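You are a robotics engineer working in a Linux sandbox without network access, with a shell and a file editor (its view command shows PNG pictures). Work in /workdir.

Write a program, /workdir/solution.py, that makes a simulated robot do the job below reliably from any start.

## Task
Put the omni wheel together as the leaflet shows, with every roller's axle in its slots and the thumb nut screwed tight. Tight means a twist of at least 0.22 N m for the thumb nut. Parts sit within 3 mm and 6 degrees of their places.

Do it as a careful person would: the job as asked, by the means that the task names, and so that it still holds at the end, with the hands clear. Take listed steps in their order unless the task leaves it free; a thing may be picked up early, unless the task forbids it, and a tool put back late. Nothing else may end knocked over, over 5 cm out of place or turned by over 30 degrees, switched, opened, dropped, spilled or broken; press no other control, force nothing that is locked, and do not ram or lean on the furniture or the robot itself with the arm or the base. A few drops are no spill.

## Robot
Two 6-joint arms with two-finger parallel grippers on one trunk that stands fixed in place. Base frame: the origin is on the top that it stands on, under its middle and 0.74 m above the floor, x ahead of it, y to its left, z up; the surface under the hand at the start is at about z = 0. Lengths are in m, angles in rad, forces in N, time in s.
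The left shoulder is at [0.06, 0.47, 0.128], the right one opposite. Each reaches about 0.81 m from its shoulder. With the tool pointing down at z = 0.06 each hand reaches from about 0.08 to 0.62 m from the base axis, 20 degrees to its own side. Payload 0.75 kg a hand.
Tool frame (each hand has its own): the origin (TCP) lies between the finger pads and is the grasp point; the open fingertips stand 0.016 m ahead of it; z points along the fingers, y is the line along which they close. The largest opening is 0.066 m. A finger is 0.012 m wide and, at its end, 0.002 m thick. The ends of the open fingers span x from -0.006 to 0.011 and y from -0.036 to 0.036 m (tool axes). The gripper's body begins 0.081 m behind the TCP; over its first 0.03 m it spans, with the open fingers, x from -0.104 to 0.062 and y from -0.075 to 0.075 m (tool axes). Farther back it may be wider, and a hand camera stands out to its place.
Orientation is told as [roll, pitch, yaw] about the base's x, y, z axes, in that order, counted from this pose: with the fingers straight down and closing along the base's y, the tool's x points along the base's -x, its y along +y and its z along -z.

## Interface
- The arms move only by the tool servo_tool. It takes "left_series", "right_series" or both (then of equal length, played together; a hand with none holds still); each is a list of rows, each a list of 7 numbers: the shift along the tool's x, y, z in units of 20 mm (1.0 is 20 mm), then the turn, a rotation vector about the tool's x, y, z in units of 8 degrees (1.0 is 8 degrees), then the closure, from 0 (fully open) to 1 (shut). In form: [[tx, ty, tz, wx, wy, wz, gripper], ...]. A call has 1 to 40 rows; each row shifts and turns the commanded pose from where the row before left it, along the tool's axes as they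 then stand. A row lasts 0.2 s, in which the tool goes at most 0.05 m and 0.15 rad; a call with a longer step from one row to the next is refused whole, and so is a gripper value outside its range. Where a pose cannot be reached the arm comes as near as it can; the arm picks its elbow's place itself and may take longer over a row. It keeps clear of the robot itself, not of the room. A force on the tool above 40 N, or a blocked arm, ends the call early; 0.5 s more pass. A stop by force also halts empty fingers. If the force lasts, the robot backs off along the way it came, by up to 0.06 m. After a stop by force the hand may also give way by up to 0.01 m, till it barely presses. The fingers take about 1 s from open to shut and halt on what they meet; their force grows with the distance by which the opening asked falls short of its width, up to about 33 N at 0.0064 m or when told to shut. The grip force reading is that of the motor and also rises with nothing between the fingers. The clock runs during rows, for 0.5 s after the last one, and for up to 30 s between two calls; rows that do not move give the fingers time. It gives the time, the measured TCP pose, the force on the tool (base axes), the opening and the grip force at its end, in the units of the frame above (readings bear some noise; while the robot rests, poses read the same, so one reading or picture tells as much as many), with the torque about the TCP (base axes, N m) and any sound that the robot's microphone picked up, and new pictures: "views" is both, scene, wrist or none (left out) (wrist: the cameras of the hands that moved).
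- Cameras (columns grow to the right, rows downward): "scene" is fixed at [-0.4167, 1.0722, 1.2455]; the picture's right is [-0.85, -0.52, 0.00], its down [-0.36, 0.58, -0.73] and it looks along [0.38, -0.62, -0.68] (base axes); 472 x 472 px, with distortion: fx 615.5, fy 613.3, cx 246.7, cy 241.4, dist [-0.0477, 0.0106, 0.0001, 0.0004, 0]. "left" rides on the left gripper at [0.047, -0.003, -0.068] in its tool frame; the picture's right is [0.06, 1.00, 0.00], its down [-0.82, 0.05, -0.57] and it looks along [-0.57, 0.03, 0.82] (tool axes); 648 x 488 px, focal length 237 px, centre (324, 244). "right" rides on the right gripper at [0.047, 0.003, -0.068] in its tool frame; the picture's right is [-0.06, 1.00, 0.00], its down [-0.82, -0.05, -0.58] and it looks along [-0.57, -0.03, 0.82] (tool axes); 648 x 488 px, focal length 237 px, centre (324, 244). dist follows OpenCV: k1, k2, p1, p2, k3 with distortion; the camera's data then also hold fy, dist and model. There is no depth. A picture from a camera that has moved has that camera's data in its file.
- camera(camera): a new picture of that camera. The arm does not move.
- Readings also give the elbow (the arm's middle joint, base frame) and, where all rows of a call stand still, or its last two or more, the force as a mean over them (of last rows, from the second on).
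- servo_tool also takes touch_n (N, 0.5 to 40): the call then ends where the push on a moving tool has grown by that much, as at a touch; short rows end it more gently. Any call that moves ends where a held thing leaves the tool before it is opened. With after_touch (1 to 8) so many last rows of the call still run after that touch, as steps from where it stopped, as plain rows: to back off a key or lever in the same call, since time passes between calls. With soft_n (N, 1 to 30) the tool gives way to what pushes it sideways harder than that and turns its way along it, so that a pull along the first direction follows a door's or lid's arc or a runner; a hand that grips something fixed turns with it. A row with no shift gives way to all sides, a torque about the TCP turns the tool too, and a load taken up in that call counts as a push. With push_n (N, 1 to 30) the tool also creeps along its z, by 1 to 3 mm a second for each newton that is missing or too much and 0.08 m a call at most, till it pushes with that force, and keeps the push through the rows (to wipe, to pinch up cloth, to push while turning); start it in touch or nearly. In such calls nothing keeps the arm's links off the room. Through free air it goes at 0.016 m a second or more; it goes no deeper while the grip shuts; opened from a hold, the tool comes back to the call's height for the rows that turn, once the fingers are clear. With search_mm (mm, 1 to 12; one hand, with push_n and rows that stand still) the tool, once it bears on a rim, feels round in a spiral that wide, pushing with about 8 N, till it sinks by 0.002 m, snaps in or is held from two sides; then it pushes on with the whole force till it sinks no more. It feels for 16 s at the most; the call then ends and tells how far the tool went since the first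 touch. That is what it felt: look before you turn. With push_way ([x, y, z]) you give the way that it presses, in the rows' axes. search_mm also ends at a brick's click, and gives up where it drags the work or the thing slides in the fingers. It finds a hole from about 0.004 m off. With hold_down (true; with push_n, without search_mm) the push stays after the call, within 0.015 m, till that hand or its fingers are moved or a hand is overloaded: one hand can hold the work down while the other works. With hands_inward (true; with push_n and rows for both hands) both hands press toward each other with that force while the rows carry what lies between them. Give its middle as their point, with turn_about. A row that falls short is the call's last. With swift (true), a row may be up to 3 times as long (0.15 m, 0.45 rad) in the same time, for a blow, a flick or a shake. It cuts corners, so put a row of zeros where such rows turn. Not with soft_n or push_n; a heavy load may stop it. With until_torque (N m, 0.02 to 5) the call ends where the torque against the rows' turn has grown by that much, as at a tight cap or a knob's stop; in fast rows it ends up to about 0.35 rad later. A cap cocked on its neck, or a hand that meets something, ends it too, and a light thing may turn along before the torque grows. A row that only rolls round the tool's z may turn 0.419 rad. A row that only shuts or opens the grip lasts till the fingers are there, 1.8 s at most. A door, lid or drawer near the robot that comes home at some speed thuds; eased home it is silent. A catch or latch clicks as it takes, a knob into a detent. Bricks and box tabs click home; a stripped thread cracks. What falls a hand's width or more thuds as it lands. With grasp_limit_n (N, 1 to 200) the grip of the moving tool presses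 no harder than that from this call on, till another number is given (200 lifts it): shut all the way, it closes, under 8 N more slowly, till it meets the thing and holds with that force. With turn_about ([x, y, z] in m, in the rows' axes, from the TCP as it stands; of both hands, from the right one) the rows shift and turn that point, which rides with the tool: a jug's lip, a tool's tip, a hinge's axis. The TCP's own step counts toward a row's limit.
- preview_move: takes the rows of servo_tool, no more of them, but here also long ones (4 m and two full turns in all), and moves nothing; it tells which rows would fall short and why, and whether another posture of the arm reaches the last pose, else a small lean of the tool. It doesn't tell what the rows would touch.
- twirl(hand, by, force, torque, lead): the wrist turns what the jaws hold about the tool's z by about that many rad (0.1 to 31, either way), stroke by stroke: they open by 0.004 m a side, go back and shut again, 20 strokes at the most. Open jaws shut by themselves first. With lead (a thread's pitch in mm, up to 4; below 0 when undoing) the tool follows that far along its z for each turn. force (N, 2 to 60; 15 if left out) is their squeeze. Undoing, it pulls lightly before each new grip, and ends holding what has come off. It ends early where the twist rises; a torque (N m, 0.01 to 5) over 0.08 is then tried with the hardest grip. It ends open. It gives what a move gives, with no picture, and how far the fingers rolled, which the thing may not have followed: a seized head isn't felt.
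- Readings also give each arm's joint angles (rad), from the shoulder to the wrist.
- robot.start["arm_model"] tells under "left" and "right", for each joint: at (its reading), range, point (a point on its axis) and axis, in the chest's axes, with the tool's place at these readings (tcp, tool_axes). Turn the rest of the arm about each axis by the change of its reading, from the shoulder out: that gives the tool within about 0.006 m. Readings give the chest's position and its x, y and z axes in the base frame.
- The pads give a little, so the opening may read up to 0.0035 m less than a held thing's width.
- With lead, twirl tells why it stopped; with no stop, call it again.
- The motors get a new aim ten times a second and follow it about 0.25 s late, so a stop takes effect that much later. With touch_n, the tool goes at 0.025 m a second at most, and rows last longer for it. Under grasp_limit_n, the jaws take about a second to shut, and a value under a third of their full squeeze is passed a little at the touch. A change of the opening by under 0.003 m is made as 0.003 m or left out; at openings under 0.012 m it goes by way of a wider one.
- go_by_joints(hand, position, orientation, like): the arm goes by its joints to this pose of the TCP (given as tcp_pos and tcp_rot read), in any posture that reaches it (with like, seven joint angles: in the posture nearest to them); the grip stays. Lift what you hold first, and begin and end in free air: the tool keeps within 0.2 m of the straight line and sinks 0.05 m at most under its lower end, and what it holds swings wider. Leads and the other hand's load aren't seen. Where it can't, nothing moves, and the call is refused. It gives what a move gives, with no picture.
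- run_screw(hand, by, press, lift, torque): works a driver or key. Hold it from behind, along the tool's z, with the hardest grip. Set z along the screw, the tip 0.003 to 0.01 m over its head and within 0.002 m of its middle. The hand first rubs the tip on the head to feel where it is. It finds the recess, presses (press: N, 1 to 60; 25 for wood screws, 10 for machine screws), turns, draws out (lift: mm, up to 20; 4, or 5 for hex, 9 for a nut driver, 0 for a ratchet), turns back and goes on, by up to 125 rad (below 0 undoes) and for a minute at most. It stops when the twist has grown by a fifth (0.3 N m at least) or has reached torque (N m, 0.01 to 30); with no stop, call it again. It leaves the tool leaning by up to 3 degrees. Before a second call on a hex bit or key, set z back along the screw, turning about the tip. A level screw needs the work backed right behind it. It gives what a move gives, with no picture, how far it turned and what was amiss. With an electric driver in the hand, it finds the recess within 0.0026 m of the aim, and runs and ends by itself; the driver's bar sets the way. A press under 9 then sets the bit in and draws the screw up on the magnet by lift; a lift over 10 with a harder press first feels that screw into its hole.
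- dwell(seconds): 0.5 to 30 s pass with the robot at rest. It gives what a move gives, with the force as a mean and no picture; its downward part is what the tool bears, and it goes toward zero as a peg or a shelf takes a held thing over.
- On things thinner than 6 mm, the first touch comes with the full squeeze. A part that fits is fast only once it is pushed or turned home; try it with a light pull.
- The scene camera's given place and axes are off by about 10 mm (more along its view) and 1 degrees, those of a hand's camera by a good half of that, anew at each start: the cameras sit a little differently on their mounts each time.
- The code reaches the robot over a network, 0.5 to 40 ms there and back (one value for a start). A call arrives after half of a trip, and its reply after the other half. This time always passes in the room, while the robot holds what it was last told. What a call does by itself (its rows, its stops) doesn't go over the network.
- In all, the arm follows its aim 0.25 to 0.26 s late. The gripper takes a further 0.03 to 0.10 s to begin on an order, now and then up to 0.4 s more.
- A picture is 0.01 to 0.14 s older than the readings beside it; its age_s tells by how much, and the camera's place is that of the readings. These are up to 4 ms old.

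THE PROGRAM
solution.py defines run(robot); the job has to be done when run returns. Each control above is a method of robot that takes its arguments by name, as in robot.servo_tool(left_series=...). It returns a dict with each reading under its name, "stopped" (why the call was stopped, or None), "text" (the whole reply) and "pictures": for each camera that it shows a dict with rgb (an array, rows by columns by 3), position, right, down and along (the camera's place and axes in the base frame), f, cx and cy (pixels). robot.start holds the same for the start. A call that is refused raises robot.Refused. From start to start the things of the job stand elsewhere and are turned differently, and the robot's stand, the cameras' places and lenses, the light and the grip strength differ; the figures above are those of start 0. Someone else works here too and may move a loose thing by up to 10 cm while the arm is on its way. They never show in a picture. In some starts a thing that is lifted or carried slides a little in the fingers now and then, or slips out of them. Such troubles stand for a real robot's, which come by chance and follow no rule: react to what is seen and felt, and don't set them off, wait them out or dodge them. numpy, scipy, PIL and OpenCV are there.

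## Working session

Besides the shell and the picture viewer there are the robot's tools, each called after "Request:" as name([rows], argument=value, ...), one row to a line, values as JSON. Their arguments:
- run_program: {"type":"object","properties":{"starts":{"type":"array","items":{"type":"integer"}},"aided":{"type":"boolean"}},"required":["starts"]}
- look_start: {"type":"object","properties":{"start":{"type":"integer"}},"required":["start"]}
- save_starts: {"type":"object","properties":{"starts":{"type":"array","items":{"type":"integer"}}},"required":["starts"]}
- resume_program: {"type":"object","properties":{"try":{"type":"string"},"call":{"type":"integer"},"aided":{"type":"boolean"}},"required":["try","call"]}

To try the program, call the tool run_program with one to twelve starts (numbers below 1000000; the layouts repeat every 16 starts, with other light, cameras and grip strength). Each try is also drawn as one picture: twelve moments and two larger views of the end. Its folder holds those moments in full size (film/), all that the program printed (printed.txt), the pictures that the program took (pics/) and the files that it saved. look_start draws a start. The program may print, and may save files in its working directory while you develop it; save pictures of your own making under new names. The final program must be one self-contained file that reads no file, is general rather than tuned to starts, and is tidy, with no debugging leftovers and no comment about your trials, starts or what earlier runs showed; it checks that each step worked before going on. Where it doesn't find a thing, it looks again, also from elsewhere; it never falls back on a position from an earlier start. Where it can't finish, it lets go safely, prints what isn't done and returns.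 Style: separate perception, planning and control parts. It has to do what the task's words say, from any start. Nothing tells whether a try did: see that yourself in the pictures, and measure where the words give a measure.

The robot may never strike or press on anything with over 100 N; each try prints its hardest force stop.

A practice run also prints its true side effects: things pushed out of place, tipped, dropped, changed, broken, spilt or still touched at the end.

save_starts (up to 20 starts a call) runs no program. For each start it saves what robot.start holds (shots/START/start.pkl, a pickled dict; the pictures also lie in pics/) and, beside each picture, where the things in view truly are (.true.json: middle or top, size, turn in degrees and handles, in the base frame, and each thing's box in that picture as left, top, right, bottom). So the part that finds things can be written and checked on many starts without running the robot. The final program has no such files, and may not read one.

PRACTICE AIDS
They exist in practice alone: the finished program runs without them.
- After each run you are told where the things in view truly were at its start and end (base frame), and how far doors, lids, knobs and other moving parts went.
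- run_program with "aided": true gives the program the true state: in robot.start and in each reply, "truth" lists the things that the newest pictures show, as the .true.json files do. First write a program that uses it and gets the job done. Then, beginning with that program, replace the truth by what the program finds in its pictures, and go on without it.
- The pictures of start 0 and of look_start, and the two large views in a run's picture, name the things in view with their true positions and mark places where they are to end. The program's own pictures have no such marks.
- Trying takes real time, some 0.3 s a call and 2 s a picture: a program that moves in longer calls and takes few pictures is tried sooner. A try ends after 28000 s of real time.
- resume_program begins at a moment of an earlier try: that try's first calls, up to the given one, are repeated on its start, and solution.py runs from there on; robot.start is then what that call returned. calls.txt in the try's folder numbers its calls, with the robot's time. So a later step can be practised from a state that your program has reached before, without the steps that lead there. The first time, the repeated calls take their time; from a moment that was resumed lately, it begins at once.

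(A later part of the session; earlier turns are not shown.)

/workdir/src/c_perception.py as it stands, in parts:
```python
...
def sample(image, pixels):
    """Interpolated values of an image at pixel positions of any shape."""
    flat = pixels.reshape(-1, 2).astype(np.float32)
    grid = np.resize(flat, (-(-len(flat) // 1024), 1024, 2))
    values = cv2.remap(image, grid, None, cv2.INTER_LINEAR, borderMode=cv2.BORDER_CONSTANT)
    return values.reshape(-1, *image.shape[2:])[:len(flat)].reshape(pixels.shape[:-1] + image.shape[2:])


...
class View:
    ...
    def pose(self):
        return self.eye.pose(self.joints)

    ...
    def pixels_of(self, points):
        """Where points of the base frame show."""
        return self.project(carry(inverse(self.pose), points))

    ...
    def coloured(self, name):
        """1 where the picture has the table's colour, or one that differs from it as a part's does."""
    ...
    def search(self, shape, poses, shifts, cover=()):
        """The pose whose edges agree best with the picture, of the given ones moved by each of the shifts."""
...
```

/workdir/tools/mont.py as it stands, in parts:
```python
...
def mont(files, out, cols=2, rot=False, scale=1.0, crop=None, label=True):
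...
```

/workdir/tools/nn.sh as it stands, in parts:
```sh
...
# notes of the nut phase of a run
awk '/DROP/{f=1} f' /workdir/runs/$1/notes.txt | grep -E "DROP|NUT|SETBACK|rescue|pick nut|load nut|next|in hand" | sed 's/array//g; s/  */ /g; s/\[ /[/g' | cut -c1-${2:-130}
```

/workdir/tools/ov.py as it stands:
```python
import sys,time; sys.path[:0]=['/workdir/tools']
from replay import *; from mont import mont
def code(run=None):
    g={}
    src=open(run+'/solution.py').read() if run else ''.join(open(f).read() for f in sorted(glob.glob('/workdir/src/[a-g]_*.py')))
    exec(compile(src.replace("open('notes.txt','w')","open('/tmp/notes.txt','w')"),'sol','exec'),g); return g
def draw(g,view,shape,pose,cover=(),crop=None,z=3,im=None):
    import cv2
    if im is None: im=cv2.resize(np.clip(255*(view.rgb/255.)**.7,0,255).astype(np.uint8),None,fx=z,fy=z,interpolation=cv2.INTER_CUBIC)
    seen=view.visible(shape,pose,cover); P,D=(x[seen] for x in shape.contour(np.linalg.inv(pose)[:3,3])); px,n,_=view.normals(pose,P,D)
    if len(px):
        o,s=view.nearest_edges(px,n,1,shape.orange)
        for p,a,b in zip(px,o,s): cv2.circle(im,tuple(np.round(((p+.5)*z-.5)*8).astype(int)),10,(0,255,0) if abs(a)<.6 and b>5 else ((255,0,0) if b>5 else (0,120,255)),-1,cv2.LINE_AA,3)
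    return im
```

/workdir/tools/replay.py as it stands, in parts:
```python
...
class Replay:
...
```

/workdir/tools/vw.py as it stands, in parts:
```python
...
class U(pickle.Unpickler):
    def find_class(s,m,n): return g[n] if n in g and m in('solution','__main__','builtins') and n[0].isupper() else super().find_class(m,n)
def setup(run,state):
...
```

```bash
cd /workdir/tools; cat replay.py | head -30; cat > t_drift.py <<'E'
from ov import *
class Stop(BaseException): pass
run='/workdir/runs/'+sys.argv[1]; N=int(sys.argv[2]); g=code(run); R=Replay(run); out=[]
g['snap']=lambda job:None; g['Recorder'].save=lambda s:None
play=g['Arm'].play; np.set_printoptions(precision=1,suppress=True,linewidth=200)
def p2(s,aims,**k):
    if R.i>=N: raise Stop
    i0=R.i; r=play(s,aims,**k); tp=g['tool_pose']; A=tp(s.shoulder,s.aim-g['joint_sag'](s.joints)); M=tp(s.shoulder,s.joints)
    out.append((R.i,s.side,g['Rotation'].from_matrix(M[:3,:3]@A[:3,:3].T).as_rotvec()*57.3,M[:3,3]-A[:3,3],M[:3,3],len(aims),np.array(aims)))
    return r
g['Arm'].play=p2; g['Assembly'].withdraw=lambda s:None
try: g['run'](R)
except Stop: pass
pickle.dump(out,open('/tmp/drift_%s.pkl'%sys.argv[1],'wb'))
for side in('left','right'):
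    o=[x for x in out if x[1]==side and x[5]>5]
    for k in range(0,len(o),8): print(side,o[k][0],np.median([x[2] for x in o[k:k+8]],0),np.median([x[3] for x in o[k:k+8]],0))
E
python3 t_drift.py 034_start324 750
```

```text
import pickle, numpy as np, glob
from PIL import Image
def picfile(run,i,L,k):
    n=sum(k in l[2]['pictures'] for l in L[:i]); return sorted(glob.glob(f'{run}/pics/*_{k}.png'),key=lambda f:int(f.split('/')[-1].split('_')[0]))[n]
def full(run, i, L):
    r = dict(L[i][2]); r['pictures'] = {k: dict(v, rgb=np.array(Image.open(picfile(run,i,L,k)).convert('RGB'))) for k, v in r['pictures'].items()}; return r
class Replay:
    class Refused(Exception): pass
    def __init__(s, run):
        s.run=run; s.L = pickle.load(open(run+'/log.pkl','rb')); s.i = 0; s.start = full(run,0,s.L)
    def __getattr__(s, name):
        def call(**kw):
            s.i += 1; assert s.L[s.i][0]==name, (s.i,name,s.L[s.i][0]); return full(s.run,s.i,s.L)
        return call
Setback: dropped on purpose
Setback: the nut is not where it was
Setback: dropped on purpose
Setback: the fingers have missed the nut
Setback: the nut does not take the thread
Setback: the nut does not take the thread
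Setback: the fingers do not get down to the nut
750 1626s END real 107
left 4 [0.1 0.2 0.1] [ 0.2 -0.6 -1. ]
left 113 [-0.1 -0.   0.1] [ 0.5 -0.4  1.4]
left 134 [ 0.1  0.1 -0. ] [ 0.8 -0.3  0.7]
left 245 [0.1 0.1 0.1] [ 0.7 -1.3  1.8]
left 272 [-0.3  0.  -0. ] [ 0.4 -1.3  3. ]
left 297 [-0.   0.1 -0.1] [-0.4 -1.9  3.2]
left 321 [ 0.1  0.3 -0.1] [ 0.2 -2.1  1. ]
left 406 [0.3 0.4 0.1] [ 0.3 -2.2  0.3]
left 428 [0.1 0.3 0. ] [ 1.4 -3.1  0.6]
left 464 [0.3 0.4 0.1] [ 1.5 -3.  -0.1]
left 495 [0.1 0.3 0.1] [ 2.3 -1.9  0.6]
left 522 [0.1 0.4 0.1] [ 2.1 -2.5  0.5]
left 548 [0.1 0.1 0. ] [ 2.5 -1.3  2.6]
left 645 [0.1 0.6 0. ] [ 4.1 -3.9  2. ]
right 13 [-0.1  0.1  0.1] [ 1.2 -0.5 -1.2]
right 29 [-0.2  0.1  0. ] [ 0.2 -0.3  0.6]
right 48 [-0.2  0.  -0. ] [-0.4 -0.4 -0.2]
right 66 [-0.  -0.1  0.1] [-0.3  1.2  1.8]
right 86 [ 0.2 -0.1  0.1] [-0.1  1.7  2. ]
right 164 [-0.3  0.  -0.1] [-0.1  1.4  0.4]
right 179 [ 0.  -0.  -0.1] [-0.1  1.8  1.4]
right 198 [-0.2  0.2 -0. ] [-1.1  1.4  1.9]
right 225 [-0.   0.1 -0.1] [-0.6  1.9  3.3]
right 338 [0.1 0.  0.1] [-0.7  1.3  4.6]
right 359 [-0.4  0.4 -0. ] [-1.   2.4 -0.5]
right 376 [-0.2  0.5 -0. ] [-1.2  2.7  2.1]
right 437 [-0.1  0.3 -0. ] [-1.   2.2  2.8]
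right 486 [-0.2  0.3  0.1] [-2.4  1.8  3.2]
right 540 [-0.1  0.1 -0. ] [-2.5  1.3  4.4]
right 577 [-0.6  0.1 -0.1] [-3.3  2.3  0.5]
right 632 [-0.2  0.2  0. ] [-3.3  2.3  3. ]
right 668 [-0.6  0.1  0. ] [-4.   2.   1.4]
right 713 [-0.3  0.2 -0. ] [-3.8  1.8  4.7]
right 745 [-0.6  0.5 -0.2] [-2.8  3.6  0.9]
```

```bash
cd /workdir/tools; cat > t_cases.py <<'E'
from vw import *
def cases():
    for run in sorted(os.listdir('/workdir/runs')):
        if not run.startswith('034'): continue
        last=None; start=0
        for l in open('/workdir/runs/'+run+'/notes.txt'):
            if ' SETBACK' in l: start=int(l.split()[0])
            if ' NUT ' in l and int(l.split()[0])>100:
                m=re.search(r'true \[\(array\(\[(.*?)\]\), (\d+)\)',l); c=int(l.split()[0])
                if not m: continue
                t=np.array([float(x) for x in m[1].split(',')]); tilt=int(m[2])
                if t[2]>150 or (last is not None and np.abs(t-last).max()<2): continue
                last=t; yield run,c,t,tilt,l.split('NUT')[1].split('true')[0].replace('array','').strip()
def load(run,c):
    w,eyes,views=setup(run,c); V=views(max(c-37,1),c); V=[v for v in V if v.pose[2,3]>230]; return w,eyes,V
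if __name__=='__main__':
    for x in cases(): print(*x)
E
python3 t_cases.py | sed 's/  */ /g'
cat > t_see.py <<'E'
from t_cases import *
ims=[]
for run,c,t in [('034_start321',404,(378,-82,22)),('034_start330',707,(161,343,17)),('034_start330',550,(325,-35,17)),('034_start324',462,(321,-40,17))]:
    w,eyes,V=load(run,c); t=np.array([t],float); V=sorted([v for v in V if sample(v.clear,v.pixels_of(t))>.5],key=lambda v:np.linalg.norm(v.pose[:3,3]-t))[:3]; row=[]
    for v in V:
        p=v.pixels_of(t)[0].astype(int); pad=lambda im:cv2.resize(cv2.copyMakeBorder(im,50,50,50,50,0)[p[1]+14:p[1]+86,p[0]+14:p[0]+86],None,fx=3,fy=3,interpolation=cv2.INTER_CUBIC)
        row+=[pad(np.clip(255*(v.rgb/255.)**.7,0,255).astype(np.uint8)),pad((np.dstack([v.coloured('orange'),v.coloured('brass'),v.coloured('table')*.4])*255).astype(np.uint8))]
    ims+=row+[row[0]*0]*(6-len(row))
mont(ims,'/workdir/view/a.png',6)
E
python3 t_see.py
```

```text
034_start320 343 [ 320. -253. 7.] 0 (([ 322.5, -255.3, 5. ]), 180)
034_start320 415 [315. -61. 67.] 0 (([317.7, -59.3, 71. ]), 0)
034_start320 572 [298. 302. 7.] 0 (([301.2, 301.7, 9. ]), 0)
034_start320 606 [296. 121. 7.] 0 (([299.4, 120.3, 9. ]), 0)
034_start321 404 [378. -82. 22.] 56 None
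034_start321 753 [192. 184. 7.] 0 (([508.4, 221.7, 2.3]), 117)
034_start322 397 [413. -67. 7.] 0 (([408.3, -64.1, 9. ]), 0)
034_start322 446 [498. 321. 17.] 90 (([490.5, 321. , 18.6]), 92)
034_start323 399 [ 283. -163. 16.] 56 (([ 285.1, -166. , 11.7]), 56)
034_start323 437 [ 339. -241. 7.] 0 (([ 340.4, -242. , 9. ]), 0)
034_start323 486 [280. -1. 70.] 21 (([283.3, -3.5, 74.6]), 30)
034_start323 602 [ 342. -234. 7.] 0 (([ 343.2, -235.8, 9. ]), 0)
034_start323 656 [256. 1. 68.] 28 (([257.8, -1.4, 71.2]), 28)
034_start323 742 [ 340. -232. 7.] 0 (([ 342. , -232.9, 9. ]), 0)
034_start323 804 [159. 34. 7.] 0 (([161.1, 33.8, 9. ]), 0)
034_start324 388 [243. -61. 7.] 0 (([245.6, -60.4, 9. ]), 0)
034_start324 462 [321. -40. 17.] 90 (([476.9, 162.9, 11.6]), 117)
034_start324 547 [318. 297. 7.] 0 (([320.7, 298.9, 9. ]), 0)
034_start324 763 [320. -61. 7.] 0 (([323.3, -60. , 9. ]), 0)
034_start324 1146 [ 174. -403. 7.] 180 (([ 177.5, -402.8, 9. ]), 0)
034_start325 397 [146. -23. 7.] 0 (([146.8, -22. , 9. ]), 0)
034_start325 432 [437. 19. 7.] 0 (([437.6, 21.1, 9. ]), 0)
034_start325 480 [372. 39. 65.] 7 (([372.3, 42.1, 64.5]), 6)
034_start325 552 [150. 60. 7.] 0 (([151.5, 62. , 9. ]), 0)
034_start326 414 [275. -34. 7.] 180 (([270. , -36.4, 5. ]), 180)
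034_start326 471 [ 137. -272. 7.] 0 (([ 131.5, -274.6, 9. ]), 0)
034_start326 523 [233. 28. 67.] 178 (([228.2, 22.8, 66.8]), 178)
034_start326 588 [ 286. -251. 7.] 0 (([ 280.3, -253.3, 9. ]), 0)
034_start326 620 [215. -54. 7.] 0 (([210.1, -55.8, 9. ]), 0)
034_start327 165 [ 487. -190. 7.] 0 (([ 489. , -185.4, 9. ]), 0)
034_start327 485 [354. -12. 7.] 0 (([354. , -6.8, 9. ]), 0)
034_start327 537 [231. 32. 67.] 0 (([231.5, 37.7, 72.4]), 0)
034_start327 571 [342. 130. 7.] 0 (([340.9, 134.1, 9. ]), 0)
034_start327 601 [340. 151. 7.] 180 (([339.7, 154.5, 5. ]), 180)
034_start327 659 [330. 17. 7.] 0 (([330.3, 21.4, 9. ]), 0)
034_start329 375 [312. 69. 7.] 0 (([305.5, 68.1, 9. ]), 0)
034_start329 420 [481. -33. 17.] 90 (([474.4, -34.2, 15.3]), 91)
034_start329 784 [483. -8. 7.] 0 (([476.7, -8.6, 9. ]), 0)
034_start329 814 [372. 38. 7.] 0 (([365.5, 36.9, 9. ]), 0)
034_start330 408 [268. -31. 7.] 0 (([268.3, -26.7, 9. ]), 0)
034_start330 458 [365. -57. 66.] 10 (([366.8, -49.5, 62.1]), 10)
034_start330 498 [ 162. -144. 7.] 0 (([ 163.4, -140.4, 9. ]), 0)
034_start330 550 [325. -35. 17.] 92 (([317.8, -4.8, 39.5]), 117)
034_start330 707 [161. 343. 17.] 90 None
034_start332 328 [431. -66. 7.] 0 (([428.1, -65. , 9. ]), 0)
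034_start332 386 [265. -32. 7.] 0 (([263.3, -32.1, 9. ]), 0)
034_start332 420 [ 321. -114. 10.] 169 (([ 318.2, -112.1, 5. ]), 180)
034_start332 525 [391. 39. 7.] 0 (([389. , 39.8, 9. ]), 0)
034_start332 546 [345. 78. 7.] 0 (([343., 78., 9.]), 0)
034_start334 370 [131. -55. 7.] 0 (([134.8, -54. , 9. ]), 0)
034_start334 418 [198. -8. 66.] 17 (([203. , -3.9, 71.6]), 18)
034_start334 540 [ 385. -261. 7.] 0 (([ 388.8, -260.7, 9. ]), 0)
034_start334 586 [245. -32. 69.] 28 (([249.3, -32.6, 69.9]), 28)
034_start334 622 [ 386. -260. 7.] 0 (([ 390.4, -259.7, 9. ]), 0)
```

View /workdir/view/a.png

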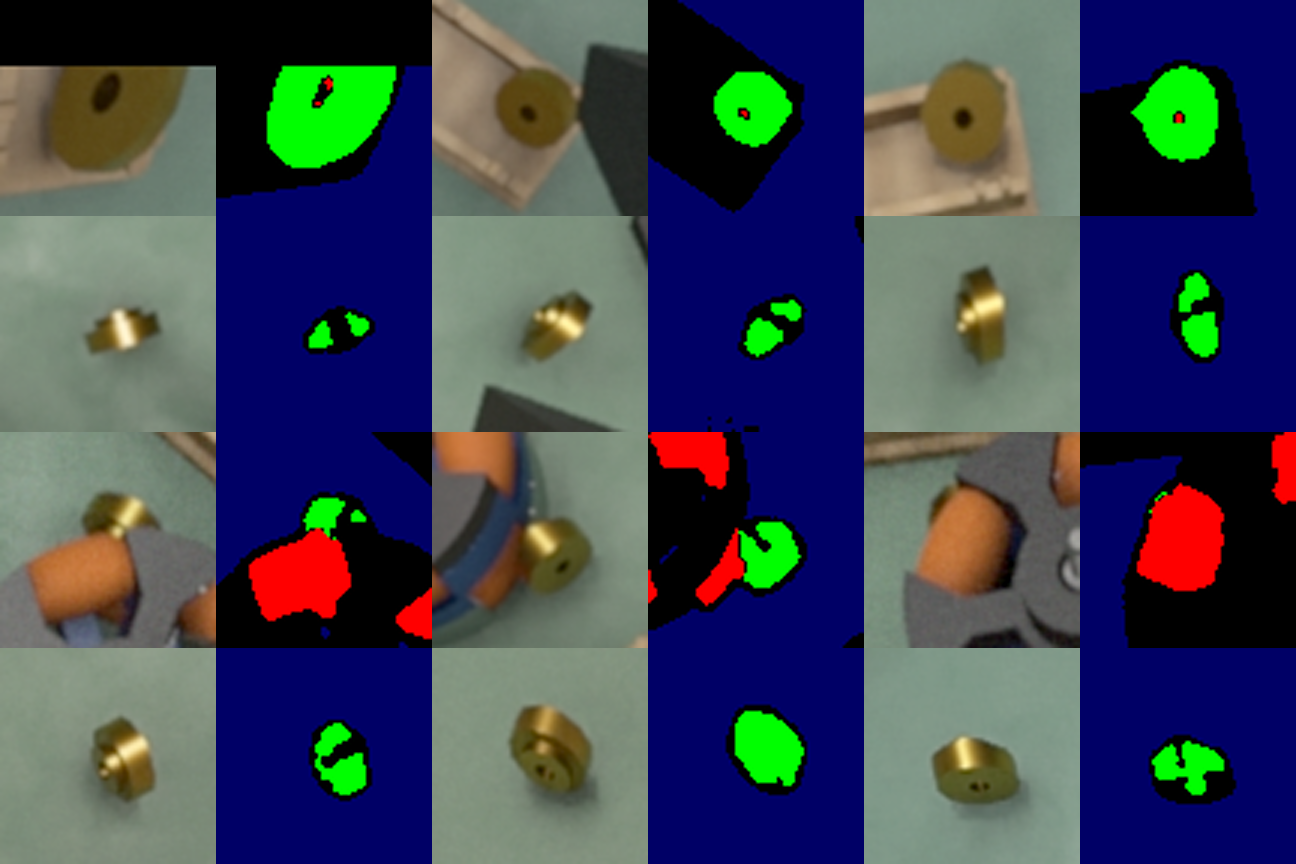

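```bash
cd /workdir; wc -l src/*; cat src/a_geometry.py src/b_parts.py
```

```text
   156 src/a_geometry.py
   212 src/b_parts.py
   381 src/c_perception.py
   447 src/d_world.py
   360 src/e_planning.py
   148 src/f_control.py
   653 src/g_task.py
  2357 total
"""Assembles the omni wheel: hub, five rollers, blue plate, five rollers, black plate, thumb nut.

Lengths are in millimetres and angles in radians, except where the robot is called.
A pose is a 4x4 matrix; a twist is a rotation vector followed by a shift, in the pose's own axes.
"""
from dataclasses import dataclass, replace
from functools import cached_property, partial
from itertools import product

import cv2
import numpy as np
from scipy.optimize import linear_sum_assignment
from scipy.spatial import ConvexHull
from scipy.spatial.transform import Rotation

cv2.setNumThreads(1)
DEG = np.pi / 180
UP = np.array([0.0, 0.0, 1.0])
SIDES = ("left", "right")


class Setback(Exception):
    """A step did not work; it may be tried again."""


class Correction(Setback):
    """A close look has shown that a part lies otherwise than the step was planned for."""


# ======================================================================================
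# Geometry
# ======================================================================================

def turn(axis, angle):
    """Poses that turn about coordinate axis 0, 1 or 2; the angle may be an array."""
    angle = np.asarray(angle, float)
    out = np.tile(np.eye(4), angle.shape + (1, 1))
    i, j = (axis + 1) % 3, (axis + 2) % 3
    out[..., i, i] = out[..., j, j] = np.cos(angle)
    out[..., j, i] = np.sin(angle)
    out[..., i, j] = -np.sin(angle)
    return out


def shift(x=0.0, y=0.0, z=0.0):
    out = np.eye(4)
    out[:3, 3] = x, y, z
    return out


def pose_of(axes, place):
    out = shift(*place)
    out[:3, :3] = axes
    return out


def inverse(pose):
    return np.linalg.inv(pose)


def carry(pose, points):
    """Points (n x 3) taken through one pose or a stack of poses."""
    return np.asarray(points, float) @ np.swapaxes(pose[..., :3, :3], -1, -2) + pose[..., None, :3, 3]


def twisted(twist):
    return pose_of(Rotation.from_rotvec(twist[:3]).as_matrix(), twist[3:])


def twist_between(start, end):
    step = inverse(start) @ end
    return np.concatenate([Rotation.from_matrix(step[..., :3, :3]).as_rotvec(), step[..., :3, 3]], -1)


def unit(vectors):
    return vectors / (np.linalg.norm(vectors, axis=-1, keepdims=True) + 1e-12)


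def wrap(angle, period=2 * np.pi):
    return (angle + period / 2) % period - period / 2


def heading(vector):
    return np.arctan2(vector[1], vector[0])


def apart(a, b):
    """Level distance between two poses."""
    return float(np.linalg.norm(a[:2, 3] - b[:2, 3]))


def slant(pose):
    """Angle between a pose's z axis and the vertical."""
    return float(np.arccos(np.clip(pose[2, 2], -1, 1)))


# ======================================================================================
# Arm kinematics; joints are waist, shoulder, elbow, forearm roll, wrist pitch, wrist roll
# ======================================================================================

UPPER_ARM = (59.55, 0.0, 300.0)
FOREARM = 300.0
HAND = 199.7
JOINT_LOW = np.array([-2.9, -1.7, 0.5, -2.9, 0.35, -2.85])
JOINT_HIGH = np.array([2.9, 1.17, 3.0, 2.9, 2.12, 2.85])
TOOL_ON_WRIST = shift(HAND) @ turn(1, np.pi / 2)
TOOL_DOWN = turn(1, np.pi)


def link_poses(shoulder, joints):
    """Poses of elbow, wrist and tool."""
    q = np.moveaxis(np.asarray(joints, float), -1, 0)
    elbow = shift(*shoulder) @ turn(2, q[0]) @ turn(1, q[1]) @ shift(*UPPER_ARM) @ turn(1, q[2] - np.pi / 2)
    wrist = elbow @ shift(FOREARM)
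    return elbow, wrist, wrist @ turn(0, q[3]) @ turn(1, q[4]) @ turn(0, q[5]) @ TOOL_ON_WRIST


def tool_pose(shoulder, joints):
    return link_poses(shoulder, joints)[2]


def joints_for(shoulder, tool):
    """Elbow-up joint angles for one tool pose or a stack; NaN where it is out of reach."""
    wrist = tool @ inverse(TOOL_ON_WRIST)
    x, y, z = np.moveaxis(wrist[..., :3, 3] - shoulder, -1, 0)
    span, upper = np.sqrt(x * x + y * y + z * z), np.linalg.norm(UPPER_ARM)
    with np.errstate(invalid="ignore"):
        at_shoulder = np.arccos((upper ** 2 + span ** 2 - FOREARM ** 2) / (2 * upper * span))
        at_wrist = np.arccos((FOREARM ** 2 + span ** 2 - upper ** 2) / (2 * FOREARM * span))
    waist, rise = np.arctan2(y, x), np.arcsin(z / span)
    lift = np.arctan2(UPPER_ARM[2], UPPER_ARM[0]) - rise - at_shoulder
    dip = at_wrist - rise
    rest = turn(1, -dip) @ turn(2, -waist) @ wrist
    return np.stack([waist, lift, dip - lift + np.pi / 2,
                     np.arctan2(rest[..., 1, 0], -rest[..., 2, 0]),
                     np.arccos(np.clip(rest[..., 0, 0], -1, 1)),
                     np.arctan2(rest[..., 0, 1], rest[..., 0, 2])], -1)


def joint_slack(joints):
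    """Least distance of any joint from its limits; negative beyond them or out of reach."""
    return np.nan_to_num(np.minimum(joints - JOINT_LOW, JOINT_HIGH - joints).min(-1), nan=-1.0)


def gravity_load(joints):
    """The torques (N m) with which the arm's own weight pulls on its joints."""
    q = np.moveaxis(np.asarray(joints, float), -1, 0)
    dip = q[1] + q[2] - np.pi / 2
    wrist = 0.9 * (np.cos(dip) * np.cos(q[4]) * np.cos(q[3]) - np.sin(dip) * np.sin(q[4]))
    roll = 0.9 * -np.cos(dip) * np.sin(q[4]) * np.sin(q[3])
    hand = 0.9 * (np.cos(dip) * np.cos(q[4]) - np.sin(dip) * np.sin(q[4]) * np.cos(q[3]))
    elbow = hand + 4.0 * np.cos(dip)
    lift = elbow + 6.4 * np.sin(q[1] + np.arctan2(UPPER_ARM[0], UPPER_ARM[2]))
    return np.stack([0 * lift, lift, elbow, roll, wrist, 0 * lift], -1)


# ======================================================================================
# Models of the parts; each has its own axis as z, and a star has a pocket on its x axis
# ======================================================================================

STEP = 72 * DEG                    # from one pocket to the next
RIM, CORE = 64.0, 25.0
SPOKE_HALF, POCKET_HALF = 6.4, 18.6
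SLOT_RADIUS, SLOT_HALF, SLOT_END, SLOT_DEPTH = 52.0, 2.83, 25.1, 5.4
BARREL, BARREL_END, BARREL_HALF, FILLET = 14.0, 11.55, 18.0, 1.95
AXLE, AXLE_HALF = 2.4, 24.5
HUB_TOP, POST_RADIUS, POST_TOP, STUD_TOP = 18.25, 7.95, 71.15, 84.1
BLUE_STEP, BLUE_TOP, BLUE_BOSS = 11.2, 29.55, 40.65
BLACK_TOP, BLACK_BOSS = 11.3, 23.4
BORE = 8.2
NUT_RADIUS, COLLAR_RADIUS = 17.0, 11.0
NUT_COLLAR, NUT_MIDDLE, NUT_TOP = 4.0, 9.0, 14.0
PITCH, THREAD_START = 1.25, 7.5    # of the stud, and how far above its place the nut takes the thread
LEAFLET_HALF, LEAFLET_DEPTH, LEAFLET_HEIGHT = 210.0, 193.0, 265.0
HOLDER_BOARD, HOLDER_SEAT = 4.0, 21.0        # heights of a holder's floor and of a roller's axis in it
SLOTTED_TOP = {"hub": HUB_TOP, "blue": BLUE_TOP}
HEIGHT = {"hub": HUB_TOP, "blue": BLUE_BOSS, "black": BLACK_BOSS, "nut": NUT_TOP}
ON_HUB = {"hub": np.eye(4), "blue": shift(z=HUB_TOP) @ turn(2, STEP / 2),
          "black": shift(z=HUB_TOP + BLUE_TOP) @ turn(2, STEP / 2), "nut": shift(z=POST_TOP)}
LYING = turn(1, np.pi / 2)         # from a roller's site, whose x is along the axle and whose z is up
NUT_OVER = shift(z=NUT_MIDDLE) @ turn(0, np.pi) @ shift(z=-NUT_MIDDLE)      # turns the nut over within its outline
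NUT_ON_EDGE = shift(z=NUT_RADIUS * np.cos(15 * DEG)) @ turn(1, np.pi / 2) @ turn(2, 15 * DEG) @ shift(z=-NUT_MIDDLE)
NUT_UPSIDE_DOWN = shift(z=-NUT_COLLAR) @ NUT_OVER


def seat(name, pocket):
    """A roller's site in a slotted star's own axes; its y points to the post."""
    return turn(2, pocket * STEP) @ shift(SLOT_RADIUS, 0, SLOTTED_TOP[name] - SLOT_DEPTH + AXLE) @ turn(2, np.pi / 2)


def site_of(roller):
    axle = roller[:3, 2]
    across = unit(np.cross(UP, axle))
    return pose_of(np.c_[axle, across, np.cross(axle, across)], roller[:3, 3])


def nut_middle(pose):
    return carry(pose, [[0, 0, NUT_MIDDLE]])[0]


def stroke(start, end, count):
    """Points and directions along a straight edge, short of its corners."""
    start, end = np.array(start, float), np.array(end, float)
    margin = min(0.25, 0.8 / np.linalg.norm(end - start))
    share = margin + (1 - 2 * margin) * (np.arange(count) + 0.5) / count
    return np.c_[start + np.outer(share, end - start), np.tile(unit(end - start), (count, 1))]


def ring(radius, z, count, start=0.0, end=2 * np.pi):
    """Points and directions along a level arc."""
    a = start + (end - start) * (np.arange(count) + 0.5) / count
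    return np.c_[radius * np.cos(a), radius * np.sin(a), np.full(count, z), -np.sin(a), np.cos(a), 0 * a]


def prism(outline, low, high):
    return np.array([[x, y, z] for x, y in outline for z in (low, high)], float)


def polygon(radius, corners):
    a = np.arange(corners) * 2 * np.pi / corners
    return radius * np.c_[np.cos(a), np.sin(a)]


class Shape:
    """A rigid part: sharp edges, round flanks (rows of z, radius, slope) and convex blocks."""

    orange = False

    def __init__(self, edges, blocks, flanks=()):
        self.edges = np.vstack(edges)
        self.flanks = np.vstack([np.empty((0, 3)), *flanks])
        faces = [np.unique(ConvexHull(block).equations.round(5), axis=0) for block in blocks]
        self.faces = np.vstack(faces)
        self.first_face = np.cumsum([0] + [len(f) for f in faces[:-1]])

    def contour(self, eye):
        """Edge points and directions, with the outlines of the round flanks as seen from the eye."""
        z, radius, slope = self.flanks.T
        swing = np.arccos(np.clip((radius + slope * (eye[2] - z)) / max(np.hypot(*eye[:2]), 1e-6), -1, 1))
        rows = [self.edges]
        for a in (heading(eye) + swing, heading(eye) - swing):
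            c, s = np.cos(a), np.sin(a)
            rows.append(np.c_[radius * c, radius * s, z, slope * c, slope * s, np.ones_like(z)])
        rows = np.vstack(rows)
        return rows[:, :3], rows[:, 3:]

    def hides(self, points, eye, grow):
        """Which points lie behind the part, grown by a margin, as seen from the eye."""
        here = points @ self.faces[:, :3].T + self.faces[:, 3] - grow
        there = self.faces[:, :3] @ eye + self.faces[:, 3] - grow
        with np.errstate(divide="ignore", invalid="ignore"):
            crossing = here / (here - there)
        enter = np.where(here > 0, np.where(there > 0, np.inf, crossing), 0.0)
        leave = np.where((here <= 0) & (there > 0), crossing, 1.0)
        return (np.maximum.reduceat(enter, self.first_face, 1)
                < np.minimum.reduceat(leave, self.first_face, 1)).any(1)


def flank(radius, low, high, count):
    return np.c_[np.linspace(low, high, count), np.full(count, radius), np.zeros(count)]


def star(low, high, slotted, twist=0.0):
    """Edges and blocks of a five-spoked star."""
    along = np.array([np.cos(STEP / 2), np.sin(STEP / 2)])
    across = np.array([along[1], -along[0]]) * SPOKE_HALF
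    root = along * np.sqrt(CORE ** 2 - SPOKE_HALF ** 2) + across
    neck = along * (POCKET_HALF - across[1]) / along[1] + across
    tip = np.array([np.sqrt(RIM ** 2 - POCKET_HALF ** 2), POCKET_HALF])
    half = [stroke([*tip, low], [*tip, high], 3)]
    for z in (low, high):
        half += [ring(CORE, z, 2, 0, heading(root)), stroke([*root, z], [*neck, z], 5),
                 ring(RIM, z, 7, heading(tip) + 0.01, STEP / 2)]
        if slotted and z == high:
            inner, outer = SLOT_RADIUS - SLOT_HALF, SLOT_RADIUS + SLOT_HALF
            path = [neck, (inner, POCKET_HALF), (inner, SLOT_END), (outer, SLOT_END), (outer, POCKET_HALF), tip]
            half += [stroke([*a, z], [*b, z], n) for a, b, n in zip(path, path[1:], (5, 2, 2, 2, 3))]
        else:
            half.append(stroke([*neck, z], [*tip, z], 8))
    half = np.vstack(half)
    sector = np.vstack([half, half * [1, -1, 1, 1, -1, 1]])
    side = np.array([neck, tip, ring(RIM, 0, 1, heading(tip), STEP / 2)[0, :2], along * RIM])
    head = np.vstack([side, 2 * np.outer(side @ along, along) - side])
    stem = [across, -across, neck, neck - 2 * across]
    edges, blocks = [], [prism(polygon(CORE, 15), low, high)]
    for k in range(5):
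        spin = turn(2, twist + k * STEP)
        edges.append(np.c_[carry(spin, sector[:, :3]), carry(spin, sector[:, 3:])])
        blocks += [carry(spin, prism(outline, low, high)) for outline in (head, stem)]
    return edges, blocks


def hub_shape():
    edges, blocks = star(0, HUB_TOP, True)
    edges += [ring(POST_RADIUS, HUB_TOP, 14), ring(5.46, POST_TOP, 10), ring(3.0, STUD_TOP, 8)]
    blocks += [prism(polygon(POST_RADIUS, 12), HUB_TOP, 67.8), prism(polygon(3.9, 8), 67.8, 82.5)]
    return Shape(edges, blocks, [flank(POST_RADIUS, HUB_TOP + 3, 65, 14), flank(3.9, 73, 81, 4)])


def bossed(edges, blocks, radius, low, high):
    edges = edges + [ring(radius, low, 24), ring(radius, high, 28), ring(BORE, high, 16)]
    return Shape(edges, blocks + [prism(polygon(radius, 18), low, high)], [flank(radius, low + 2, high - 2, 3)])


def blue_shape():
    lower, upper = star(0, BLUE_STEP, False, STEP / 2), star(BLUE_STEP, BLUE_TOP, True)
    return bossed(lower[0] + upper[0], lower[1] + upper[1], 15.0, BLUE_TOP, BLUE_BOSS)


class RollerShape(Shape):
    """An orange barrel with rounded rims on an axle; only the barrel's outline is looked for."""

    orange = True

    def __init__(self):
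        bulge = (BARREL - BARREL_END) / BARREL_HALF ** 2
        z = np.linspace(-1, 1, 28) * (BARREL_HALF - FILLET)
        flanks = [np.c_[z, BARREL - bulge * z ** 2, -2 * bulge * z]]
        barrel = np.vstack([prism(polygon(BARREL - bulge * h ** 2 - 0.5 * (h > 15), 14), -h, h)
                            for h in (BARREL_HALF - 0.4, 10.0, 3.0)])
        super().__init__([np.empty((0, 6))], [barrel, prism(polygon(AXLE, 6), -AXLE_HALF, AXLE_HALF)], flanks)
        self.rims = np.vstack([ring(BARREL_END - 0.75 * FILLET, end * (BARREL_HALF - FILLET), 36) for end in (-1, 1)])

    def contour(self, eye):
        points, directions = super().contour(eye)
        centres, tangents = self.rims[:, :3], self.rims[:, 3:]
        normals = unit(np.cross(tangents, centres - eye))
        normals *= np.sign(normals[:, 2:] * centres[:, 2:])
        outline = ((normals * unit(centres * [1, 1, 0])).sum(1) > -0.1) & (np.abs(normals[:, 2]) > 0.3)
        return np.vstack([points, centres + FILLET * normals]), np.vstack([directions, tangents * outline[:, None]])


def nut_shape():
    corners = polygon(NUT_RADIUS, 12)
    edges = [stroke([*corners[k - 1], z], [*corners[k], z], 4) for k in range(12) for z in (NUT_COLLAR, NUT_TOP)]
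    edges += [stroke([*c, NUT_COLLAR], [*c, NUT_TOP], 3) for c in corners]
    edges += [ring(4.2, z, 14) for z in (0, NUT_TOP)] + [ring(COLLAR_RADIUS, z, 30) for z in (0, NUT_COLLAR)]
    return Shape(edges, [prism(corners, NUT_COLLAR, NUT_TOP), prism(polygon(COLLAR_RADIUS, 18), 0, NUT_COLLAR)])


def leaflet_shape():
    """The leaflet stands like a tent; its origin is the middle of its front foot and x points behind it."""
    left, right = ([(0, y, 0), (LEAFLET_DEPTH / 2, y, LEAFLET_HEIGHT), (LEAFLET_DEPTH, y, 0)]
                   for y in (LEAFLET_HALF, -LEAFLET_HALF))
    edges = [stroke(left[0], right[0], 60), stroke(*left[:2], 30), stroke(*right[:2], 30)]
    return Shape(edges, [np.array(left + right)])


SHAPES = {"leaflet": leaflet_shape(), "hub": hub_shape(), "blue": blue_shape(),
          "black": bossed(*star(0, BLACK_TOP, False), 21.0, BLACK_TOP, BLACK_BOSS),
          "roller": RollerShape(), "nut": nut_shape()}

# One finger in the tool's axes, with y counted outward from the inner face of its tip.
FINGER_TIP = 16.0
FINGER_EDGES = np.vstack([stroke((-2.5, 0, 16), (-24.3, 6.05, -45), 30), stroke((7.6, 0, 16), (-2.5, 0, 16), 6),
                          stroke((7.6, 1.43, 16), (15.7, 19.8, -25), 30)])
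FINGER_BLOCKS = (
    np.array([[-2.5, 0, 16], [7.6, 0, 16], [7.6, 1.4, 16], [-2.5, 1.4, 16],
              [-17.2, 4.1, -25], [15.7, 4.1, -25], [15.7, 19.8, -25], [-17.2, 19.8, -25]]),
    np.array([[-17.2, 4.1, -25], [15.7, 4.1, -25], [15.7, 19.8, -25], [-17.2, 19.8, -25],
              [24, 28, -36], [24, 5, -36], [26, 36, -55], [-32, 36, -66], [-32, 8, -66], [26, 8, -55]]))


def on_both_fingers(points, opening):
    moved = np.asarray(points, float) + [0, opening / 2, 0]
    return moved, moved * [1, -1, 1]
```

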